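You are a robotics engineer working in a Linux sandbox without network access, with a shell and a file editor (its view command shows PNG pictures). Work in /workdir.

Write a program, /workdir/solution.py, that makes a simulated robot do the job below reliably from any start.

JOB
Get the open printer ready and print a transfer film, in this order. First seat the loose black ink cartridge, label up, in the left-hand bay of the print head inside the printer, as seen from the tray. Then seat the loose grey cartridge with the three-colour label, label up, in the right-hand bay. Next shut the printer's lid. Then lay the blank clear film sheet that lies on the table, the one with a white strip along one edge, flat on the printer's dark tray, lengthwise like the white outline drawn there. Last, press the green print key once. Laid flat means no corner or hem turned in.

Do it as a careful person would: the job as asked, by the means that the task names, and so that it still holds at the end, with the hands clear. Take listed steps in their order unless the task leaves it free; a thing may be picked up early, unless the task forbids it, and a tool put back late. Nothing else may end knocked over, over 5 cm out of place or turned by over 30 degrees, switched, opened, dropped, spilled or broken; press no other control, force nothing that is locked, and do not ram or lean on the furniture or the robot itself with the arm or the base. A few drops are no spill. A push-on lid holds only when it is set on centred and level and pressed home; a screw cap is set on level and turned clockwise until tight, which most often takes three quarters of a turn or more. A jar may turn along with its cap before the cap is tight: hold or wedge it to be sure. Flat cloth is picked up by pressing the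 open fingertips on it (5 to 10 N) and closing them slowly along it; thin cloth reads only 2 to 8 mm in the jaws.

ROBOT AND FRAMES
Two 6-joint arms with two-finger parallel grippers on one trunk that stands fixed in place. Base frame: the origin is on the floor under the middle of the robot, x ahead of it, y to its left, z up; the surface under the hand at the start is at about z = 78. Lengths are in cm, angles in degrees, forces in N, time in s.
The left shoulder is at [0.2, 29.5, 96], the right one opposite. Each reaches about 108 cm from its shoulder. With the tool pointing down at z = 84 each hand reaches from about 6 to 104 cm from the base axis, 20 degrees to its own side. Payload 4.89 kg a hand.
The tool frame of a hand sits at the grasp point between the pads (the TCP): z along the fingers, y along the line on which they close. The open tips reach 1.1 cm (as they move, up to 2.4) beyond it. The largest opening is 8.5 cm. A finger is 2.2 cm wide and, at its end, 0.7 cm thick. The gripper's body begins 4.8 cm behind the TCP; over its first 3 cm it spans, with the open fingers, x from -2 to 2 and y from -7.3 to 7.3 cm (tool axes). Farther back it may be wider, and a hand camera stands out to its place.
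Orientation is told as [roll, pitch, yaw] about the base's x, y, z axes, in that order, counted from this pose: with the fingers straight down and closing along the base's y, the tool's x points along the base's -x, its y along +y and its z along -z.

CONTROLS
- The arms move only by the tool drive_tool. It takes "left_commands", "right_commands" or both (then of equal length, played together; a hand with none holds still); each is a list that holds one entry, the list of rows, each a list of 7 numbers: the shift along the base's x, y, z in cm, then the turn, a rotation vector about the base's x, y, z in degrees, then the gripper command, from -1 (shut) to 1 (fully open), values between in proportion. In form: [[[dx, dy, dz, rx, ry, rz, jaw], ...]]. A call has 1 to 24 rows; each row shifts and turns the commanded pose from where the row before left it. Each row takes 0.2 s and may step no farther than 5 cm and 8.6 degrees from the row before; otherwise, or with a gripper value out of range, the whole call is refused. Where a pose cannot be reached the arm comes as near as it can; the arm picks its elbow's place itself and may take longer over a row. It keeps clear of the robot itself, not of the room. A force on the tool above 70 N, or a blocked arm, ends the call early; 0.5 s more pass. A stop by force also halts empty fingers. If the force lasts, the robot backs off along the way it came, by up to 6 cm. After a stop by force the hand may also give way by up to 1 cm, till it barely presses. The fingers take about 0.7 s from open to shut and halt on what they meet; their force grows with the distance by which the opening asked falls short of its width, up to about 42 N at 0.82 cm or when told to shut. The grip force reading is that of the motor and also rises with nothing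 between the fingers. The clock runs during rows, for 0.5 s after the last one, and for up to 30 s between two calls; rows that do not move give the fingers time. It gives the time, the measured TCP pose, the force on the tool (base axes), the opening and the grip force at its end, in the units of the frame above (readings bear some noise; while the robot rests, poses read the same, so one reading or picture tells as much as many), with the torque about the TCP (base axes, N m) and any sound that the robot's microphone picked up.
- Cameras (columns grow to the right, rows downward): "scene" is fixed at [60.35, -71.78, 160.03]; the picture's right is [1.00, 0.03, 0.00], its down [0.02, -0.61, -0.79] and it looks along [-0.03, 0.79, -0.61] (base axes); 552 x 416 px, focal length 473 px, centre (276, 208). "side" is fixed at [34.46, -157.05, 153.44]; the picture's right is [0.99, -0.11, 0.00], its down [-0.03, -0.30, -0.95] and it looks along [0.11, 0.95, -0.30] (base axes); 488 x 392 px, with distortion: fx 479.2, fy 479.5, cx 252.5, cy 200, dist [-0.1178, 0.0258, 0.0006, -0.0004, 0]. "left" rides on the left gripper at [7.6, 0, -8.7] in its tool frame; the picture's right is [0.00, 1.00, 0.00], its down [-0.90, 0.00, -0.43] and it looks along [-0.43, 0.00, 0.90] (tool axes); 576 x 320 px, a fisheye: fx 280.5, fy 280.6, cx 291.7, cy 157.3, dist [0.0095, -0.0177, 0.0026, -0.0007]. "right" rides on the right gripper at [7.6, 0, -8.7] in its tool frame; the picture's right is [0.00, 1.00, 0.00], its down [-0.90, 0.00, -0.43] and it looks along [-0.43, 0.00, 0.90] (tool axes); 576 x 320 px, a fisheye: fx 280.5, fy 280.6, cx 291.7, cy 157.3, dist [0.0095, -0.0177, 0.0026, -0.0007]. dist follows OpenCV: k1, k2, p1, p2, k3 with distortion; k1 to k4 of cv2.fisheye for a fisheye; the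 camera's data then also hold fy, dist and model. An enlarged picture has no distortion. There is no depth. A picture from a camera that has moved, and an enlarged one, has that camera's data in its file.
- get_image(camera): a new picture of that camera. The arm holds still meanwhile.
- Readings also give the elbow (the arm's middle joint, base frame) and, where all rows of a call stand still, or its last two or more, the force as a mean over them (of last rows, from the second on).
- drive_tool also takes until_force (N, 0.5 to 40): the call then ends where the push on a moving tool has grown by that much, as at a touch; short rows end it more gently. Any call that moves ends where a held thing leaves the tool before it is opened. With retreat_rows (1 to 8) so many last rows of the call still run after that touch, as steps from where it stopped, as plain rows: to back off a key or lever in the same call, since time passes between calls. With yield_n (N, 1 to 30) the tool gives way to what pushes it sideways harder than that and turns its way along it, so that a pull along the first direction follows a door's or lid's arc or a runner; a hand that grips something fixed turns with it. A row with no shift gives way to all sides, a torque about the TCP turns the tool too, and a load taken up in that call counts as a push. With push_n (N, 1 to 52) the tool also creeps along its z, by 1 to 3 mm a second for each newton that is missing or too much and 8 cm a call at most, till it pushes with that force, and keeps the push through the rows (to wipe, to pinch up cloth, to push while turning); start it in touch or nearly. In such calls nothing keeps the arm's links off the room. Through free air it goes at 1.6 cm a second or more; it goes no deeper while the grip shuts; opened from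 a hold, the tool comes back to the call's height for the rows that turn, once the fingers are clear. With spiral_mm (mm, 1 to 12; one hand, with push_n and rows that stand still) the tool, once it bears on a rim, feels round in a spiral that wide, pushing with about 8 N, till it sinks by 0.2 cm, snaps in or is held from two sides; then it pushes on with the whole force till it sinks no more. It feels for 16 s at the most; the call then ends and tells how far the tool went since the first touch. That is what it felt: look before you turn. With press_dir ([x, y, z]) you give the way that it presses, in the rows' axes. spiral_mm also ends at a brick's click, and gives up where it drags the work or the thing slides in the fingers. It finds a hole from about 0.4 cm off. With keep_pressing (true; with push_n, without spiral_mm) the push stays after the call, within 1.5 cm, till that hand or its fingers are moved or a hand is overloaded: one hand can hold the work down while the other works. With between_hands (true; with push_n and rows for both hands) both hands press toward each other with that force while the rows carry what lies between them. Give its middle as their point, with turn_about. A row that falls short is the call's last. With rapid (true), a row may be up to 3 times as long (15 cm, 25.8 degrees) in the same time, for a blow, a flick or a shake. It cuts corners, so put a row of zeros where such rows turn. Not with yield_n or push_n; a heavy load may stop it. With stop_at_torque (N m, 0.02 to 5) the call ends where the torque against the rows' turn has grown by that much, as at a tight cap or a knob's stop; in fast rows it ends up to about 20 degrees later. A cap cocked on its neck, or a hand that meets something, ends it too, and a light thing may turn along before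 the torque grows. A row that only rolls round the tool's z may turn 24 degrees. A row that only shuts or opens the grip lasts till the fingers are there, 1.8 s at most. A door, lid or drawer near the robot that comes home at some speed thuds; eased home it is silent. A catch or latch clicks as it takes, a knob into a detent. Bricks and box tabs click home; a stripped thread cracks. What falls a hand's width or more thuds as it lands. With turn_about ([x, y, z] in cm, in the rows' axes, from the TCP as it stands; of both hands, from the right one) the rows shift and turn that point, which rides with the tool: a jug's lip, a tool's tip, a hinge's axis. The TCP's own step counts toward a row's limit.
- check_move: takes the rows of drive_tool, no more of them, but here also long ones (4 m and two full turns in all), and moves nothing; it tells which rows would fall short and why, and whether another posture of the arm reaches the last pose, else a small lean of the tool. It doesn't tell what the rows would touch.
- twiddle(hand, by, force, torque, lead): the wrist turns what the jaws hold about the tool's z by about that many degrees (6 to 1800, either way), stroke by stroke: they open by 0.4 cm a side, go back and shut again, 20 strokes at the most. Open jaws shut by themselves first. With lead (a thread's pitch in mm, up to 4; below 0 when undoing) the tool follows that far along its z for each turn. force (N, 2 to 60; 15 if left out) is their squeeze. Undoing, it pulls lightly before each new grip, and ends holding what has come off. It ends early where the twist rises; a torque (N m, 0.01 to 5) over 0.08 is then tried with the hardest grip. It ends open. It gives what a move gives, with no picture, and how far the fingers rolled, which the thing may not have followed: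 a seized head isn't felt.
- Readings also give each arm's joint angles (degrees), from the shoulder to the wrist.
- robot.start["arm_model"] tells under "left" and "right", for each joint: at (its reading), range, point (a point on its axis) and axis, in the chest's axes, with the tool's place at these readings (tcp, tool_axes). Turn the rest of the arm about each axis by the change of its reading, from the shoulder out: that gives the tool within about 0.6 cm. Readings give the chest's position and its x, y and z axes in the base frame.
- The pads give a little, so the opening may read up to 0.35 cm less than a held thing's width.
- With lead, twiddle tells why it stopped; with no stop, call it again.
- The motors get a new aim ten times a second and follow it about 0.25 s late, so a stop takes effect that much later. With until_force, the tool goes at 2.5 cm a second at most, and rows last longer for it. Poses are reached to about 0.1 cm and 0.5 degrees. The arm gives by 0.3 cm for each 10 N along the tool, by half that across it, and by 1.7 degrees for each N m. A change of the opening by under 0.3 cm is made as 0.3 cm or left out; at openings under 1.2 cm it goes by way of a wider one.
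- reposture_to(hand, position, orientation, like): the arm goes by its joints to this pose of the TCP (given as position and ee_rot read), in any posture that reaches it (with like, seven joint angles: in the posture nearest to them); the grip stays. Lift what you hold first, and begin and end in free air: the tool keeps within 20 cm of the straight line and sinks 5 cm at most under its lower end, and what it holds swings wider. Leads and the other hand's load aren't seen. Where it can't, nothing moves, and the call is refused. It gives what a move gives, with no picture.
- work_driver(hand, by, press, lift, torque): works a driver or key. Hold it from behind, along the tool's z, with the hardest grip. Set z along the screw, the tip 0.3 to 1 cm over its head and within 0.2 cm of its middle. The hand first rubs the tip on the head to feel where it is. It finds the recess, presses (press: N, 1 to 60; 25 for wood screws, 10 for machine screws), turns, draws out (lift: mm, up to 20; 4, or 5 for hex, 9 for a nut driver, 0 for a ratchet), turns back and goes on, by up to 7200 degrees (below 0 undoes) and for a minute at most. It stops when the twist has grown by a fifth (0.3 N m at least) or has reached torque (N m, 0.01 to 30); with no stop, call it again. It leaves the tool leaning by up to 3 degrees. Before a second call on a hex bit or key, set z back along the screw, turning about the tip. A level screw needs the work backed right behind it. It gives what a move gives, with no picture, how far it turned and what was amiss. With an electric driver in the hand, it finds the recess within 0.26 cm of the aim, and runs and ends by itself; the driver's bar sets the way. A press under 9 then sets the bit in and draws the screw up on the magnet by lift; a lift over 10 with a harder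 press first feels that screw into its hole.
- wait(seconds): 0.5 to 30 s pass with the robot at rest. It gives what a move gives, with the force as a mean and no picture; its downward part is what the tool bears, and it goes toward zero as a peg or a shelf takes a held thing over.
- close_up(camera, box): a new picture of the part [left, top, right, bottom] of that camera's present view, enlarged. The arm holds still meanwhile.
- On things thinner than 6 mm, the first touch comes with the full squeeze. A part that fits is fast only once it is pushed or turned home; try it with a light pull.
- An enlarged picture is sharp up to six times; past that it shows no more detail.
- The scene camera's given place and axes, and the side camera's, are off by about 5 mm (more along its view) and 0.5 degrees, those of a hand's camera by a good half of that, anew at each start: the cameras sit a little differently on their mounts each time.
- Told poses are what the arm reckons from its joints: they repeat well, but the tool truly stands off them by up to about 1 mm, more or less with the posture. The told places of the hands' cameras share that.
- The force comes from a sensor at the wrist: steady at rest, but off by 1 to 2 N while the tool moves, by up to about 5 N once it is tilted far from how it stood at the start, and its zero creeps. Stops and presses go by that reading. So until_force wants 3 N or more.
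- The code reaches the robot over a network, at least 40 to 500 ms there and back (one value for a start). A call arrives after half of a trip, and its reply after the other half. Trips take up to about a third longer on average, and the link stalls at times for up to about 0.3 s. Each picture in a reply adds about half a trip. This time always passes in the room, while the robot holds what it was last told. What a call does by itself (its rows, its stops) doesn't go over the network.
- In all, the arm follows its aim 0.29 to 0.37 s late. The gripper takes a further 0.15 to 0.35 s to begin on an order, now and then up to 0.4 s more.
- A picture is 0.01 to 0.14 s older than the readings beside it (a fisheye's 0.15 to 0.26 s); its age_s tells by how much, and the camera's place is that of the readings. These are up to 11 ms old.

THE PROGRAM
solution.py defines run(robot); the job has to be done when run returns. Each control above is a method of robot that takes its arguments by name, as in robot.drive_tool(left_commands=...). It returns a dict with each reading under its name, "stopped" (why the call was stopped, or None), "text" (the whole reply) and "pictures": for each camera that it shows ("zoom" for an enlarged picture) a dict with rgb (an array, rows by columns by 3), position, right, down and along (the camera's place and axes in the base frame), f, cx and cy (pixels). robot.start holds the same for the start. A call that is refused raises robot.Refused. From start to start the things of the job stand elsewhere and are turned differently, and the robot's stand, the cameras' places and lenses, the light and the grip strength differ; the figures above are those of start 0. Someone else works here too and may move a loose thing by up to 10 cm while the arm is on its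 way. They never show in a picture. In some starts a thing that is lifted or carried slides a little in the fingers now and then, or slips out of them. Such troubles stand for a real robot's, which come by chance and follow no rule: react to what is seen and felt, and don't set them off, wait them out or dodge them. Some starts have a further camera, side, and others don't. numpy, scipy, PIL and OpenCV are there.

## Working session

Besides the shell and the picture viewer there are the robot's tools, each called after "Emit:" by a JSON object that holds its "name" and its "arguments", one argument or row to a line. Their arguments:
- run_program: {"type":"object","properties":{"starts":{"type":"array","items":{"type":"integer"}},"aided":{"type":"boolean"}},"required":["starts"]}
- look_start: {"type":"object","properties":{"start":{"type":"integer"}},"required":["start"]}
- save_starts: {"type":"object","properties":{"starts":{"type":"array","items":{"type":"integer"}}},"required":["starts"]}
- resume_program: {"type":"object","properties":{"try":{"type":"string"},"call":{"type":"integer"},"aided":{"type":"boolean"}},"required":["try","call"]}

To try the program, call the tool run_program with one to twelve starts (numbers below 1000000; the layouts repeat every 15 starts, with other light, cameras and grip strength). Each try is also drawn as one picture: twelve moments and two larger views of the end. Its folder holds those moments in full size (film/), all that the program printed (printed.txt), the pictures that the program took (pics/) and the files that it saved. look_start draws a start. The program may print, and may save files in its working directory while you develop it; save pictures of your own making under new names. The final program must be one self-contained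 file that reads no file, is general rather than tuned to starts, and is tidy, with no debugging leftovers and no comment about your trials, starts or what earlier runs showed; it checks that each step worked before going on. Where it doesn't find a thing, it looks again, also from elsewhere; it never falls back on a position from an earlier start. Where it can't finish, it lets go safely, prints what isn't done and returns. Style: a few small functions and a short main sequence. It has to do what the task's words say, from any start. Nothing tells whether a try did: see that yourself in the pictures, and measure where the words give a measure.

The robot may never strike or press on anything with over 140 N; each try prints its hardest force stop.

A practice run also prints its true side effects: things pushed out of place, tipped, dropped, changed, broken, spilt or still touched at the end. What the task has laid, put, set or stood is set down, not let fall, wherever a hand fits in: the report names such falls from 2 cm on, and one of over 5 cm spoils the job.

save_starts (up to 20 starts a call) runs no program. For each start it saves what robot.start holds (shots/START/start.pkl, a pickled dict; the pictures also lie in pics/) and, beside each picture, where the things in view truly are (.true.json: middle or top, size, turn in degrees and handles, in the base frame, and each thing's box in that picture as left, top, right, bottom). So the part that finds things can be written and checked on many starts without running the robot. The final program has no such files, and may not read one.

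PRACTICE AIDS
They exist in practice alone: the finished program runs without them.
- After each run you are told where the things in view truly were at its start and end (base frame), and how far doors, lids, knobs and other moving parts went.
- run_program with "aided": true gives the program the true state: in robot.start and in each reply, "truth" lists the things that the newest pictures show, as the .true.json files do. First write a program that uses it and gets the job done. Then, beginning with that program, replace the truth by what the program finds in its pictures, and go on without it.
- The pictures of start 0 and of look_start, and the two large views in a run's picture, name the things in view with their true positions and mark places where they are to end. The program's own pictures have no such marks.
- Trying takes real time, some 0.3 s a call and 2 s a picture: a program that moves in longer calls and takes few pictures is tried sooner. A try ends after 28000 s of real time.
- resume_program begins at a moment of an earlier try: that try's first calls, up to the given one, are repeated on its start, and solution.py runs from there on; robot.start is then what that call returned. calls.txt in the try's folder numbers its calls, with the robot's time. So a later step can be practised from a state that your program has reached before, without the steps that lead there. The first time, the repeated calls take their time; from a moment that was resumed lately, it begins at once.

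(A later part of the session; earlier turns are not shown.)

```bash
cd /workdir && grep "RESULT\|DROP\|^!!\|stopped" runs/022_start*/log.txt | cut -c1-260 | head -80; ls runs/022_start34 | head -20
```

```text
runs/022_start34/log.txt:lay_film/carry_film/press_on/touch/toward t 51.2 [35.04, -1.0, 79.49] [0.1, -0.3, 0.3] F [0.2, 0.1, 5.0] w 7.51 j7 41.4 stopped in row 8 (left hand): the force on the tool changed by as much as was asked; the commanded pose now lies on
runs/022_start34/log.txt:DROP 0.2631019625166737
runs/022_start34/log.txt:!! lay_film: dropped
runs/022_start34/log.txt:lay_film/slide_film/press_on/touch/toward t 89.2 [44.58, -2.62, 79.21] [0.1, 0.0, 0.0] F [-0.4, 0.7, 3.8] w 8.28 j7 36.0 stopped in row 9 (left hand): the force on the tool changed by as much as was asked; the commanded pose now lies o
runs/022_start34/log.txt:lay_film/carry_film/press_on/touch/toward t 112.4 [35.67, -0.78, 79.14] [-0.2, 0.0, 1.5] F [-0.2, 0.0, 2.0] w 8.45 j7 41.8 stopped in row 9 (left hand): the force on the tool changed by as much as was asked; the commanded pose now lies
runs/022_start34/log.txt:RESULT 0.26 True [[53.8, -11.6, 81.5], [53.5, 9.4, 81.5], [83.2, 9.7, 81.5], [83.5, -11.3, 81.5]] 1.0
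runs/022_start34/log.txt:carry_film/press_on/touch/toward t 161.6 [68.43, -0.9, 82.62] [-0.1, 0.1, -89.9] F [-0.3, 0.3, 1.9] w 8.47 j7 -65.6 stopped in row 9 (left hand): the force on the tool changed by as much as was asked; the commanded pose now lies on the
runs/022_start34/log.txt:lay_film/carry_film/press_on/touch/toward t 205.7 [36.31, -1.06, 79.13] [-0.2, -0.2, 3.6] F [-0.1, -0.1, 1.6] w 8.47 j7 43.7 stopped in row 8 (left hand): the force on the tool changed by as much as was asked; the commanded pose now li
runs/022_start34/log.txt:DROP 0.8209201334454868
runs/022_start34/log.txt:!! lay_film: dropped
runs/022_start34/log.txt:lay_film/slide_film/press_on/touch/toward t 248.3 [62.79, 0.87, 82.68] [0.1, -0.2, 0.4] F [-0.1, -0.2, 0.8] w 8.32 j7 25.3 stopped in row 9 (left hand): the force on the tool changed by as much as was asked; the commanded pose now lies
runs/022_start34/log.txt:RESULT 0.82 True [[53.7, -11.9, 81.5], [53.5, 9.1, 81.5], [83.2, 9.3, 81.5], [83.4, -11.7, 81.5]] 1.0
runs/022_start34/log.txt:carry_film/press_on/touch/toward t 270.7 [68.36, -0.91, 82.63] [-0.1, 0.2, -90.0] F [-0.3, 0.1, 1.3] w 8.36 j7 -65.6 stopped in row 10 (left hand): the force on the tool changed by as much as was asked; the commanded pose now lies on t
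runs/022_start34/log.txt:lay_film/carry_film/press_on/touch/toward t 315.3 [36.54, 0.35, 79.13] [0.0, -0.2, 0.7] F [-0.3, -0.1, 1.7] w 8.45 j7 39.5 stopped in row 9 (left hand): the force on the tool changed by as much as was asked; the commanded pose now lies
runs/022_start34/log.txt:DROP 0.45602767484330375
runs/022_start34/log.txt:!! lay_film: dropped
runs/022_start34/log.txt:lay_film/slide_film/press_on/touch/toward t 354.1 [45.38, 0.49, 79.25] [0.1, 0.1, -0.1] F [-0.5, 0.8, 1.5] w 8.16 j7 32.9 stopped in row 9 (left hand): the force on the tool changed by as much as was asked; the commanded pose now lies 
runs/022_start34/log.txt:lay_film/carry_film/press_on/touch/toward t 380.4 [37.05, -0.44, 79.13] [-0.1, -0.1, -0.9] F [0.0, 0.3, 1.7] w 8.47 j7 38.1 stopped in row 8 (left hand): the force on the tool changed by as much as was asked; the commanded pose now lie
runs/022_start34/log.txt:lay_film/slide_film/press_on/touch/toward t 426.2 [67.89, -0.84, 82.69] [0.1, 0.0, 0.1] F [-0.4, 1.0, 4.4] w 8.21 j7 24.5 stopped in row 9 (left hand): the force on the tool changed by as much as was asked; the commanded pose now lies 
runs/022_start34/log.txt:RESULT 0.46 True [[53.5, -11.5, 81.5], [53.7, 9.5, 81.5], [83.4, 9.3, 81.5], [83.2, -11.7, 81.5]] 1.0
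runs/022_start34/log.txt:carry_film/press_on/touch/toward t 444.5 [68.37, -0.92, 82.6] [0.0, 0.0, -89.8] F [-0.1, 0.7, 1.6] w 8.45 j7 -65.4 stopped in row 8 (left hand): the force on the tool changed by as much as was asked; the commanded pose now lies on the 
runs/022_start34/log.txt:carry_film/go/toward t 457.5 [67.28, -1.01, 101.21] [0.1, 0.2, -86.8] F [0.2, 0.7, 0.2] w 3.4 j7 -62.0 stopped in row 1 (left hand): the held thing left the tool; the commanded pose is now the measured one
runs/022_start34/log.txt:RESULT back the hand was stopped: stopped in row 1 (left hand): the held thing left the tool; the commanded pose is now the measured one
runs/022_start35/log.txt:lay_film/carry_film/press_on/touch/toward t 46.7 [34.99, 4.1, 79.57] [0.0, -0.2, 0.2] F [-0.6, 0.2, 7.6] w 7.57 j7 36.4 stopped in row 9 (left hand): the force on the tool changed by as much as was asked; the commanded pose now lies on
runs/022_start35/log.txt:DROP 0.2546879095151318
runs/022_start35/log.txt:!! lay_film: dropped
runs/022_start35/log.txt:lay_film/slide_film/press_on/touch/toward t 82.1 [43.71, 5.27, 79.35] [0.0, -0.1, 0.2] F [-0.4, 0.5, 3.4] w 8.19 j7 29.7 stopped in row 9 (left hand): the force on the tool changed by as much as was asked; the commanded pose now lies o
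runs/022_start35/log.txt:lay_film/carry_film/press_on/touch/toward t 103.3 [37.97, 2.27, 79.26] [-0.2, -0.1, -1.7] F [-0.7, 0.0, 1.2] w 8.45 j7 34.2 stopped in row 8 (left hand): the force on the tool changed by as much as was asked; the commanded pose now lie
runs/022_start35/log.txt:lay_film/slide_film/press_on/touch/toward t 144.1 [68.47, 4.02, 82.8] [0.1, 0.2, -0.2] F [-0.4, 0.6, 1.7] w 8.4 j7 20.6 stopped in row 8 (left hand): the force on the tool changed by as much as was asked; the commanded pose now lies on
runs/022_start35/log.txt:RESULT 0.25 True [[53.7, -6.7, 81.5], [53.5, 14.3, 81.5], [83.2, 14.5, 81.5], [83.4, -6.5, 81.5]] 1.0
runs/022_start35/log.txt:carry_film/press_on/touch/toward t 161.2 [68.53, 4.1, 82.79] [0.0, 0.0, -90.1] F [-0.8, 0.3, 1.3] w 8.4 j7 -69.4 stopped in row 9 (left hand): the force on the tool changed by as much as was asked; the commanded pose now lies on the ro
runs/022_start35/log.txt:lay_film/carry_film/press_on/touch/toward t 201.7 [36.73, 3.08, 79.28] [-0.2, 0.0, 6.6] F [-1.0, 0.1, 1.9] w 8.4 j7 42.5 stopped in row 8 (left hand): the force on the tool changed by as much as was asked; the commanded pose now lies o
runs/022_start35/log.txt:DROP 0.39024957938557353
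runs/022_start35/log.txt:!! lay_film: dropped
runs/022_start35/log.txt:!! lay_film: the film was not found
runs/022_start35/log.txt:lay_film/slide_film/press_on/go/toward t 258.8 [84.6, -1.18, 90.48] [0.1, -1.4, 0.1] F [-1.3, 0.4, 6.2] w 8.24 j7 20.4 stopped in row 4 (left hand): the force on the tool passed its limit at 96 N (the readings are from after the stop);
runs/022_start35/log.txt:!! lay_film: the hand was stopped: stopped in row 4 (left hand): the force on the tool passed its limit at 96 N (the readings are from after the stop); the commanded pose is now the measured one
runs/022_start35/log.txt:lay_film/slide_film/press_on/touch/toward t 286.4 [74.64, 12.53, 82.66] [-0.3, -0.2, -0.1] F [-0.7, 0.4, 1.0] w 8.45 j7 12.8 stopped in row 9 (left hand): the force on the tool changed by as much as was asked; the commanded pose now li
runs/022_start35/log.txt:lay_film/slide_film/toward t 291.1 [74.07, 12.44, 82.73] [-0.6, -0.6, 0.1] F [-1.3, 6.1, 1.4] w 8.19 j7 13.0 stopped in row 13 (left hand): the force on the tool passed its limit at 75 N (the readings are from after the stop); the comm
runs/022_start35/log.txt:lay_film/slide_film/press_on/touch/toward t 327.6 [44.15, 4.11, 79.33] [0.0, -0.1, 0.1] F [-0.9, 0.5, 4.1] w 8.19 j7 30.5 stopped in row 9 (left hand): the force on the tool changed by as much as was asked; the commanded pose now lies 
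runs/022_start35/log.txt:lay_film/carry_film/press_on/touch/toward t 349.0 [37.22, 4.33, 79.26] [-0.1, -0.1, 2.4] F [-0.7, 0.1, 1.3] w 8.4 j7 36.9 stopped in row 9 (left hand): the force on the tool changed by as much as was asked; the commanded pose now lies 
runs/022_start35/log.txt:RESULT 0.39 True [[53.9, -6.7, 81.5], [53.7, 14.3, 81.5], [83.4, 14.6, 81.5], [83.6, -6.4, 81.5]] 1.0
runs/022_start35/log.txt:carry_film/press_on/touch/toward t 392.2 [68.47, 4.06, 82.79] [-0.2, -0.2, -90.0] F [-1.1, 0.3, 1.8] w 8.4 j7 -69.4 stopped in row 9 (left hand): the force on the tool changed by as much as was asked; the commanded pose now lies on the
runs/022_start35/log.txt:lay_film/carry_film/press_on/touch/toward t 431.9 [38.06, 4.88, 79.27] [-0.1, 0.0, 8.0] F [-0.6, -0.1, 1.4] w 8.4 j7 41.3 stopped in row 8 (left hand): the force on the tool changed by as much as was asked; the commanded pose now lies 
runs/022_start35/log.txt:DROP 0.599922976416807
runs/022_start35/log.txt:!! lay_film: dropped
runs/022_start35/log.txt:lay_film/slide_film/press_on/touch/toward t 469.1 [57.52, 5.01, 82.85] [0.0, -0.1, 0.3] F [-0.6, 0.7, 3.8] w 8.19 j7 23.8 stopped in row 8 (left hand): the force on the tool changed by as much as was asked; the commanded pose now lies 
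runs/022_start35/log.txt:RESULT 0.6 True [[53.3, -6.5, 81.5], [53.4, 14.5, 81.5], [83.1, 14.4, 81.5], [83.0, -6.6, 81.5]] 1.0
runs/022_start35/log.txt:carry_film/press_on/touch/toward t 497.5 [68.49, 4.05, 82.76] [0.0, -0.1, -89.8] F [-1.1, 0.0, 1.6] w 8.45 j7 -69.1 stopped in row 9 (left hand): the force on the tool changed by as much as was asked; the commanded pose now lies on the
runs/022_start35/log.txt:lay_film/carry_film/press_on/touch/toward t 539.1 [37.07, 4.78, 79.28] [-0.1, 0.0, 3.7] F [-0.5, 0.2, 1.5] w 8.4 j7 37.7 stopped in row 8 (left hand): the force on the tool changed by as much as was asked; the commanded pose now lies o
runs/022_start35/log.txt:DROP 0.7646210990360006
runs/022_start35/log.txt:!! lay_film: dropped
runs/022_start35/log.txt:lay_film/slide_film/press_on/touch/toward t 578.3 [60.2, 6.16, 82.86] [0.0, -0.3, 0.0] F [-0.9, -0.2, 1.9] w 8.19 j7 21.6 stopped in row 8 (left hand): the force on the tool changed by as much as was asked; the commanded pose now lies 
runs/022_start35/log.txt:RESULT 0.76 True [[53.6, -6.8, 81.5], [53.3, 14.2, 81.5], [83.0, 14.6, 81.5], [83.3, -6.4, 81.5]] 1.0
runs/022_start35/log.txt:carry_film/press_on/touch/toward t 601.6 [68.55, 4.06, 82.77] [0.1, 0.1, -89.9] F [-0.8, -0.5, 1.2] w 8.4 j7 -69.2 stopped in row 8 (left hand): the force on the tool changed by as much as was asked; the commanded pose now lies on the 
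runs/022_start37/log.txt:lay_film/carry_film/press_on/touch/toward t 45.6 [30.02, 4.11, 79.36] [0.0, 0.0, 0.3] F [-0.3, 0.0, 6.3] w 8.19 j7 40.6 stopped in row 9 (left hand): the force on the tool changed by as much as was asked; the commanded pose now lies on
runs/022_start37/log.txt:DROP 0.5207270861381287
runs/022_start37/log.txt:!! lay_film: dropped
runs/022_start37/log.txt:lay_film/slide_film/press_on/touch/toward t 81.9 [40.43, 4.24, 79.42] [-0.2, 0.1, 0.2] F [-0.2, -0.4, 1.5] w 8.13 j7 32.5 stopped in row 8 (left hand): the force on the tool changed by as much as was asked; the commanded pose now lies 
runs/022_start37/log.txt:lay_film/carry_film/press_on/touch/toward t 108.6 [32.06, 4.57, 79.27] [0.0, -0.1, -0.8] F [-0.2, -0.7, 1.6] w 8.43 j7 37.3 stopped in row 9 (left hand): the force on the tool changed by as much as was asked; the commanded pose now lie
runs/022_start37/log.txt:lay_film/slide_film/press_on/touch/toward t 149.6 [64.33, 4.21, 82.81] [0.0, 0.3, 0.1] F [-0.2, -0.1, 1.5] w 8.43 j7 21.9 stopped in row 8 (left hand): the force on the tool changed by as much as was asked; the commanded pose now lies 
runs/022_start37/log.txt:RESULT 0.52 True [[48.7, -6.6, 81.5], [48.5, 14.4, 81.5], [78.2, 14.6, 81.5], [78.4, -6.4, 81.5]] 1.0
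runs/022_start37/log.txt:carry_film/press_on/touch/toward t 166.2 [63.44, 4.18, 82.82] [0.1, -0.2, -89.8] F [-0.8, 0.0, 0.8] w 8.43 j7 -67.7 stopped in row 8 (left hand): the force on the tool changed by as much as was asked; the commanded pose now lies on the
runs/022_start37/log.txt:lay_film/carry_film/press_on/touch/toward t 207.1 [31.47, 7.04, 79.3] [0.0, -0.1, 0.3] F [-0.1, 0.1, 0.9] w 8.4 j7 36.2 stopped in row 8 (left hand): the force on the tool changed by as much as was asked; the commanded pose now lies on
runs/022_start37/log.txt:DROP 0.38504465188027936
runs/022_start37/log.txt:!! lay_film: dropped
runs/022_start37/log.txt:lay_film/slide_film/press_on/touch/toward t 240.6 [40.49, 6.46, 79.38] [0.0, -0.3, 0.1] F [-0.4, 0.7, 5.1] w 8.19 j7 30.3 stopped in row 8 (left hand): the force on the tool changed by as much as was asked; the commanded pose now lies 
runs/022_start37/log.txt:lay_film/carry_film/press_on/touch/toward t 265.3 [31.66, 4.1, 79.27] [0.1, -0.2, -0.1] F [-0.3, 0.4, 1.2] w 8.43 j7 38.8 stopped in row 8 (left hand): the force on the tool changed by as much as was asked; the commanded pose now lies 
runs/022_start37/log.txt:lay_film/slide_film/press_on/touch/toward t 305.7 [64.43, 4.54, 82.82] [0.0, -0.3, 0.1] F [0.2, 0.7, 1.6] w 8.4 j7 21.7 stopped in row 8 (left hand): the force on the tool changed by as much as was asked; the commanded pose now lies on
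runs/022_start37/log.txt:RESULT 0.39 True [[48.8, -6.6, 81.5], [48.8, 14.4, 81.5], [78.5, 14.4, 81.5], [78.4, -6.6, 81.5]] 1.0
runs/022_start37/log.txt:carry_film/press_on/touch/toward t 322.6 [63.45, 4.26, 82.82] [0.0, 0.0, -89.8] F [-0.2, 0.6, 1.2] w 8.4 j7 -67.7 stopped in row 8 (left hand): the force on the tool changed by as much as was asked; the commanded pose now lies on the r
runs/022_start37/log.txt:lay_film/carry_film/press_on/touch/toward t 361.7 [31.52, 6.31, 79.28] [-0.1, 0.0, 3.4] F [-0.3, 0.8, 1.7] w 8.4 j7 40.0 stopped in row 8 (left hand): the force on the tool changed by as much as was asked; the commanded pose now lies o
runs/022_start37/log.txt:DROP 0.8417773647203436
runs/022_start37/log.txt:!! lay_film: dropped
runs/022_start37/log.txt:lay_film/slide_film/press_on/touch/toward t 400.4 [59.5, 5.69, 82.86] [-0.1, 0.2, 0.3] F [-0.4, 0.7, 2.4] w 8.3 j7 22.5 stopped in row 8 (left hand): the force on the tool changed by as much as was asked; the commanded pose now lies on
runs/022_start37/log.txt:RESULT 0.84 True [[48.6, -6.7, 81.5], [48.6, 14.3, 81.5], [78.3, 14.4, 81.5], [78.3, -6.6, 81.5]] 1.0
runs/022_start37/log.txt:carry_film/press_on/touch/toward t 420.4 [63.41, 4.26, 82.87] [0.2, -0.1, -89.8] F [-0.1, 0.2, 1.0] w 8.23 j7 -67.7 stopped in row 8 (left hand): the force on the tool changed by as much as was asked; the commanded pose now lies on the
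runs/022_start37/log.txt:lay_film/carry_film/press_on/touch/toward t 461.1 [31.51, 7.24, 79.29] [-0.1, -0.1, 2.3] F [-0.4, 0.1, 0.6] w 8.43 j7 38.0 stopped in row 9 (left hand): the force on the tool changed by as much as was asked; the commanded pose now lies
runs/022_start37/log.txt:DROP 0.21513431711476122
runs/022_start37/log.txt:!! lay_film: dropped
001.pkl
002.pkl
003.pkl
004.pkl
005.pkl
006.pkl
007.pkl
008.pkl
009.pkl
010.pkl
011.pkl
012.pkl
013.pkl
014.pkl
015.pkl
016.pkl
017.pkl
018.pkl
019.pkl
020.pkl
```

```bash
cd /workdir && sed -n 1,400p sol.py
```

```text
"""Seat both ink cartridges, shut the lid, lay the film on the tray and press the print key.

Lengths are in cm and angles in degrees. The left hand does the work and finds things with its
own camera. Measures of the printer count from the middle of its tray: x into the printer, y to
the left, z up.
"""
from itertools import product

import cv2
import numpy as np
from scipy.ndimage import gaussian_filter1d
from scipy.optimize import least_squares
from scipy.spatial.transform import Rotation

TABLE = 78.0
SHOULDER = np.array([0.2, 29.5, 96.0])
TRAY_HEIGHT = 3.5
CARTRIDGE = np.array([4.6, 2.6, 5.8])
FALLEN_SIZES = ((5.8, 4.6, 2.6), (5.8, 2.6, 4.6), (4.6, 2.6, 5.8))
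CANVAS, DECK, BAY_FLOOR, BAY_RIM = TABLE + np.array([1.6, 3.3, 6.0, 8.5])


class Mishap(Exception):
    """Something went wrong in a step, which then starts afresh."""


def require(condition, mishap):
    if not condition:
        raise Mishap(mishap)


# ---------------------------------------------------------------- geometry

def turn(roll=0.0, pitch=0.0, yaw=0.0):
    return Rotation.from_euler("xyz", [roll, pitch, yaw], degrees=True)


def wrap(angle, period=360):
    return (angle + period / 2) % period - period / 2


class Pose:
    """A place and an orientation; calling it maps points out of its own frame."""

    def __init__(self, at, rot=turn()):
        self.at, self.rot = np.array(at, float), rot

    def __call__(self, points):
        return self.at + np.asarray(points, float) @ self.rot.as_matrix().T

    def __mul__(self, other):
        return Pose(self(other.at), self.rot * other.rot)

    def inverse(self):
        return Pose(-self.rot.inv().apply(self.at), self.rot.inv())

    def moved(self, x=0.0, y=0.0, z=0.0, roll=0.0, pitch=0.0, yaw=0.0):
        """This pose, shifted and turned in its own axes."""
        return self * Pose([x, y, z], turn(roll, pitch, yaw))

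    def raised(self, dz):
        return Pose(self.at + [0, 0, dz], self.rot)

    @property
    def angles(self):
        return self.rot.as_euler("xyz", degrees=True)


# ---------------------------------------------------------------- seeing

class View:
    """A picture of the hand's fisheye camera; mount corrects how the camera sits on the hand."""

    def __init__(self, picture, mount):
        axes = np.array([picture[name] for name in ("right", "down", "along")]).T
        self.told = Pose(picture["position"], Rotation.from_matrix(axes))
        self.lens, self.mount = picture, mount
        self.image = picture["rgb"].astype(np.float32)

    def pixels(self, points, mount=None):
        camera = self.told.moved(*(self.mount if mount is None else mount))
        x, y, z = np.moveaxis(camera.inverse()(points), -1, 0)
        radius = np.hypot(x, y) + 1e-9
        angle = np.arctan2(radius, z)
        scale = angle * np.polyval([*self.lens["dist"][::-1], 1], angle ** 2) / radius
        return np.stack([self.lens["cx"] + self.lens["f"] * scale * x,
                         self.lens["cy"] + self.lens["fy"] * scale * y], -1)

    def colours(self, pixels):
        return cv2.remap(self.image, pixels.astype(np.float32), None, cv2.INTER_LINEAR)

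    def sample(self, points):
        return self.colours(self.pixels(points))


def grid(half, step):
    xs, ys = (step * np.arange(-round(h / step), round(h / step) + 1) for h in half)
    return np.stack(np.meshgrid(xs, ys, [0.0], indexing="ij"), -1)[:, :, 0]


def detail(image):
    """The edges of an image with their contrast evened out, so that shade and glare count little."""
    image = np.log(image + 12)
    band = cv2.GaussianBlur(image, (0, 0), 1.0) - cv2.GaussianBlur(image, (0, 0), 2.5)
    energy = cv2.GaussianBlur((band ** 2).mean(-1), (0, 0), 4.0)
    return band / np.sqrt(energy + 0.001)[..., None]


class Pattern:
    """A flat design painted from patches (x, y, half x, half y, colour) on a ground."""

    def __init__(self, step, half, ground, *patches):
        self.step, self.half = step, np.array(half)
        points = grid(half, step)[..., :2]
        image = np.full((*points.shape[:2], 3), ground, np.float32)
        for x, y, half_x, half_y, colour in patches:
            inside = (np.array([half_x, half_y]) - np.abs(points - [x, y])) / step + 0.5
            image += np.clip(inside, 0, 1).prod(-1)[..., None] * (np.array(colour) - image)
        self.detail = detail(image)

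    def scores(self, image):
        """The correlation with each part of an image; near zero where that is blank."""
        window = np.ones(self.detail.shape[:2], np.float32)
        energy = np.maximum(cv2.matchTemplate((image ** 2).sum(-1), window, cv2.TM_CCORR), 0.1 * window.size)
        return cv2.matchTemplate(image, self.detail, cv2.TM_CCORR) / np.sqrt(energy) / np.linalg.norm(self.detail)


def search(views, pattern, planes, reach, rival=None):
    """Slide the pattern over each plane, up to reach from its origin; give the best score and pose.
    Places where a rival pattern fits better are passed over."""
    points = grid(pattern.half + reach, pattern.step)
    rows, columns = pattern.detail.shape[:2]
    found = []
    for plane in planes:
        images = [detail(view.sample(plane(points))) for view in views]
        scores = np.mean([pattern.scores(image) for image in images], 0)
        if rival:
            scores[np.mean([rival.scores(image) for image in images], 0) > scores] = 0
        _, score, _, (column, row) = cv2.minMaxLoc(scores)
        found.append((score, plane.moved(*points[row + rows // 2, column + columns // 2])))
    return max(found, key=lambda match: match[0])


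def plain_face_scores(views, points, size):
    """For each point of a grid in steps of 0.2: how well a rectangle round it has four edges and none inside."""
    rows, columns = (round(length / 0.4) for length in size)
    sides, inside = 0, 0
    for view in views:
        image = cv2.GaussianBlur(np.log(view.sample(points).mean(-1) + 12), (0, 0), 0.7)
        slope_x, slope_y = np.abs(np.gradient(image)) / 0.04
        ends = cv2.blur(np.tanh(np.maximum(slope_x - slope_y, 0)), (2 * columns - 1, 1))
        flanks = cv2.blur(np.tanh(np.maximum(slope_y - slope_x, 0)), (1, 2 * rows - 1))
        sides += np.array([[np.roll(ends, way * rows, 0), np.roll(flanks, way * columns, 1)] for way in (-1, 1)])
        inside += cv2.blur(np.tanh((slope_x + slope_y) / 2), (2 * columns - 5, 2 * rows - 5))
    return (np.abs(sides.prod((0, 1))) ** 0.25 - inside) / len(views)


def level_planes(centre, heights, yaws):
    return [Pose([*centre[:2], z], turn(yaw=yaw)) for z in heights for yaw in yaws]


LIGHT_INSIDE, DARK_INSIDE, EITHER, THIN_LINE = range(4)


def wire(corners, kind, spacing):
    """Short pieces (middle, run, kind) of the edges that join the corners."""
    pieces = []
    for start, end in zip(np.array(corners[:-1], float), np.array(corners[1:], float)):
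        count = max(1, round(np.linalg.norm(end - start) / spacing))
        run = (end - start) / (count + 0.5)
        pieces += [[*(start + run * (i + 0.75)), *run, kind] for i in range(count)]
    return pieces


def frame(x, half_x, half_y, kind, spacing):
    signs = ((1, 1), (-1, 1), (-1, -1), (1, -1), (1, 1))
    return wire([(x + i * half_x, j * half_y, 0) for i, j in signs], kind, spacing)


def find_edges(view, pieces, pose, mount, reach):
    """Look across each piece, up to reach pixels; give where it shows, its normal and if it is seen."""
    middle, run, kind = pieces[:, :3], pieces[:, 3:6], pieces[:, 6:]
    along = view.pixels(pose(middle[:, None] + np.linspace(-0.5, 0.5, 7)[:, None] * run[:, None]), mount)
    centre, tangent = along[:, 3], along[:, -1] - along[:, 0]
    normal = tangent[:, ::-1] * [1, -1] / np.linalg.norm(tangent, axis=1, keepdims=True)
    offsets = np.arange(-reach - 4, reach + 4, 0.1)
    profile = np.mean([view.colours(line[:, None] + offsets[:, None] * normal[:, None]).mean(-1)
                       for line in along.swapaxes(0, 1)], 0)
    slope = gaussian_filter1d(profile, 8, order=1) * 10
    smooth = gaussian_filter1d(profile, 8)
    before, after = np.roll(smooth, 25, 1), np.roll(smooth, -25, 1)
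    ridge = (smooth - (before + after) / 2 - np.abs(before - after) / 4) / 2
    strength = np.choose(kind.astype(int), [slope, -slope, np.abs(slope), ridge])
    strength = strength * np.clip(1 - 0.6 * (offsets / reach) ** 2, 0, 1) * (np.abs(offsets) <= reach)
    shift = offsets[strength.argmax(1)]
    seen = (strength.max(1) > 1.2) & (np.abs(shift) < reach - 0.15)
    seen &= np.all((centre > 3) & (centre < np.array(view.image.shape[1::-1]) - 3), axis=1)
    return centre + shift[:, None] * normal, normal, seen


def fit(views, pieces, pose, free, reaches=(4, 2), mount_too=False):
    """Move a wire model onto the edges in the views. free names what may change of x, y, z, roll,
    pitch and yaw. Gives the pose, the camera's mount and the share of pieces that found their edge."""
    pieces, free = np.array(pieces), free.split()

    def unpack(x):
        mount = views[0].mount + x[len(free):] if mount_too else views[0].mount
        return pose.moved(**dict(zip(free, x))), mount

    def misses(x, edges):
        placed, mount = unpack(x)
        return np.concatenate([((view.pixels(placed(pieces[:, :3]), mount) - target) * normal).sum(1)[seen]
                               for view, (target, normal, seen) in zip(views, edges)] + [0.1 * x])

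    x = np.zeros(len(free) + 6 * mount_too)
    for reach in reaches:
        edges = [find_edges(view, pieces, *unpack(x), reach) for view in views]
        result = least_squares(misses, x, args=(edges,), loss="soft_l1", f_scale=0.3)
        x = result.x
    return *unpack(x), np.sum(np.abs(result.fun[:-len(x)]) < 1) / len(pieces) / len(views)


# ---------------------------------------------------------------- what the things look like

def label(*inks):
    stripes = [(0.245, y, 0.74, 0.35, ink) for y, ink in zip((0.7, 0, -0.7), inks)]
    return Pattern(0.1, (2.6, 1.6), 80, (0, 0, 2.28, 1.28, 220), (1.71, 0, 0.2, 1.02, 150),
                   (-1.3, 0, 0.2, 1.03, 160), *stripes)


PRINTER = Pattern(0.3, (18, 23), 100, (2, 3, 18, 16.2, 70), (0, -12.8, 16, 0.7, 30), (0.2, -17.6, 16.7, 3.8, 220),
                  (0, 0, 14.95, 10.6, 170), (0, 0, 14.75, 10.4, 70), (-13, 0, 1, 1.9, 130),
                  (-13.2, -17.6, 1, 1, (200, 90, 80)), (-6.1, -17.6, 1, 1, (90, 170, 100)),
                  (1.1, -17.6, 1, 1, (90, 120, 190)))
LABELS = {"black": label(40, 40, 40), "colour": label((70, 200, 220), (225, 70, 150), (230, 215, 70))}
BAY = Pattern(0.08, (3.3, 2.3), 45, (0, 0, 2.85, 1.85, 80), (0, 0, 2.45, 1.45, 40))

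OUTLINE_WIRE = frame(0, 14.8, 10.45, THIN_LINE, 1.5)
BAY_WIRE = frame(0, 2.85, 1.85, LIGHT_INSIDE, 0.7) + frame(0, 2.45, 1.45, DARK_INSIDE, 0.7)
LABEL_WIRE = frame(0, 2.28, 1.28, LIGHT_INSIDE, 0.6) + frame(0.245, 0.74, 1.05, DARK_INSIDE, 0.5)
HELD_WIRE = LABEL_WIRE + wire([(-2.3, 1.3, -5.8), (-2.3, -1.3, -5.8)], EITHER, 0.3)
STRIP_WIRE = frame(0, 10.5, 0.5, LIGHT_INSIDE, 1.0)


# ---------------------------------------------------------------- the hand

def bearing(point):
    x, y, _ = point - SHOULDER
    return np.degrees(np.arctan2(y, x))


def distance(point):
    return np.hypot(*(point - SHOULDER)[:2])


def lean(point):
    """How far the fingers must lean forward for the arm to reach down to this point."""
    return np.clip(2.5 * (distance(point) - 87), 0, 25)


def vantage(point, height, roll=0):
    """The steepest pose within reach from which the hand's camera sees a point from this height."""
    for pitch in range(10, -50, -5):
        pose = Pose(point, turn(roll, pitch)).moved(x=7.6 - 0.25 * height, z=height - 8.7)
        if np.linalg.norm(pose([-10, 0, 24.2]) - SHOULDER) < 79:
            break
    return pose


class Hand:
    """An arm with its gripper and camera. Its turn counts from fingers down, closing along y."""

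    def __init__(self, robot, side):
        self.robot, self.side, self.now = robot, side, robot.start
        self.gap, self.mount = 8.5, np.zeros(6)

    def read(self, name):
        return np.array(self.now[f"{self.side}_{name}"], float)

    @property
    def pose(self):
        return Pose(self.read("position"), turn(*self.read("ee_rot")))

    def drive(self, moves, gaps, **options):
        """Play rows of shift and turn, each with its opening; tell whether all of them ran."""
        rows = [[*map(float, move), min(float(gap) / 4.25 - 1, 1)] for move, gap in zip(moves, gaps)]
        self.gap = gaps[-1]
        for first in range(0, len(rows), 24):
            self.now = self.robot.drive_tool(**{f"{self.side}_commands": [rows[first:first + 24]]}, **options)
            if self.now["stopped"]:
                return False
        return True

    def toward(self, goal, step, **options):
        """Move straight toward the goal, turning the way for which the wrist has room."""
        start, shift = self.read("ee_rot"), goal.at - self.pose.at
        swing = wrap(goal.angles - start)
        wrist = self.read("joint angles")[6] - bearing(goal.at) + bearing(self.pose.at)
        swing[2] = np.clip(wrap(wrist + swing[2]), -173, 173) - wrist
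        count = int(max(np.linalg.norm(shift) / step, np.abs(swing).sum() / min(7, 3 * step))) + 1
        turns = [turn(*(start + swing * row / count)) for row in range(count + 1)]
        moves = [[*shift / count, *(b * a.inv()).as_rotvec(degrees=True)] for a, b in zip(turns, turns[1:])]
        return self.drive(moves, [self.gap] * count, **options)

    def go(self, goal, step=4.0, gap=None, **options):
        """Move through free air."""
        self.gap = self.gap if gap is None else gap
        require(self.toward(goal, step, **options), f"the hand was stopped: {self.now['stopped']}")
        require(np.linalg.norm(self.pose.at - goal.at) < 1.5, "the hand fell short of its goal")

    def touch(self, goal, force=5, step=0.4):
        """Move toward the goal until something is felt; tell whether it was."""
        return not self.toward(goal, step, until_force=force)

    def grip(self, *gaps, **options):
        self.drive(np.zeros((len(gaps), 6)), gaps, **options)

    def look(self, pose=None):
        """Take a picture, from as near to this pose as the arm comes."""
        require(not pose or self.toward(pose, 4), f"the hand was stopped: {self.now['stopped']}")
        self.now = self.robot.wait(seconds=0.5)
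        return View(self.robot.get_image(camera=self.side)["pictures"][self.side], self.mount)


class Job:
    """What is known of the room: the printer, where the labels sit when seated, and where things last were."""
    printer = None

    def __init__(self):
        self.seats, self.last = {}, {}

    def clear(self):
        """A pose over the tray from which the hand has a free way to everything."""
        return self.printer.moved(-8, 5, 22)

    def ground(self, points):
        """The height of what lies under these points: the table, the printer's deck or the bays."""
        x, y, _ = np.moveaxis(self.printer.inverse()(points), -1, 0)
        bays, deck = (abs(x - 21) < 4) & (abs(y - 10.5) < 6), (x > -16) & (abs(y + 1) < 20.5)
        return np.select([bays, deck], [BAY_RIM, DECK], TABLE)

    def on_ground(self, point):
        """The point of the table or of the tray's level that lies under this one."""
        return np.array([*point[:2], TABLE if self.ground(point) == TABLE else self.printer.at[2]])

    def lift(self, foot):
        """How far to lift a thing whose foot is at this point, so that it clears what is about it."""
        x, _, z = self.printer.inverse()(foot)
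        return max(2, (11.7 if x > 11 else 4.2) - z)


# ---------------------------------------------------------------- the printer

def find_printer(hand, job):
    """Find the tray, then fit the printer's pose and the camera's mount to its outline seen from all round."""
    for y in (5, -15, 25):
        view = hand.look(Pose([52, y, 125], turn(pitch=-8)))
        score, printer = search([view], PRINTER, level_planes([62, y], [TABLE + TRAY_HEIGHT], range(-30, 31, 5)), 30)
        if score > 0.33:
            break
    require(score > 0.33, "the printer was not found")
    views = [hand.look(printer.moved(x, y, z, 0, pitch, yaw)) for x, y, z, pitch, yaw in (
        (-4, 0, 35, 0, 0), (-6, -6, 13, 0, 90), (-8, 8, 13, 0, 0), (-12, -6, 18, -35, 0), (4, 6, 16, 0, -90),
        (10, -4, 16, -10, 0))]
    printer, mount, share = fit(views, OUTLINE_WIRE, printer, "x y z yaw", (14, 6, 2.5), mount_too=True)
    require(share > 0.6, "the outline on the tray was not made out")
    job.printer, hand.mount = printer, mount


def look_into(hand, seat):
    return hand.look(seat.moved(z=8.7, pitch=-lean(seat.at)))


def find_bays(hand, job):
    hand.go(job.printer.moved(8, 7, 20))
    for kind, y in (("colour", 7), ("black", 14)):
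        seat = job.printer.moved(21.3, y, 8.3)
        view = look_into(hand, seat)
        _, rim = search([view], BAY, [seat.raised(-3.3)], 2)
        rim, _, share = fit([view], BAY_WIRE, rim, "x y", (3, 2))
        require(share > 0.6, f"the bay for the {kind} cartridge was not made out")
        job.seats[kind] = rim.raised(3.3)
    hand.go(job.clear())


# ---------------------------------------------------------------- the cartridges

def search_label(views, kind, planes, reach):
    rival = next(pattern for name, pattern in LABELS.items() if name != kind)
    return search(views, LABELS[kind], planes, reach, rival)


def look_round(hand, point, height):
    """Three views of a point, from above and from both sides."""
    return [hand.look(vantage(point, height, roll)) for roll in (18, -18, 0)]


def find_standing(views, kind, near, reach):
    """The pose of the label of a cartridge that stands near this point, or None."""
    heights = np.array([TABLE, CANVAS, DECK, BAY_FLOOR, BAY_RIM]) + CARTRIDGE[2]
```

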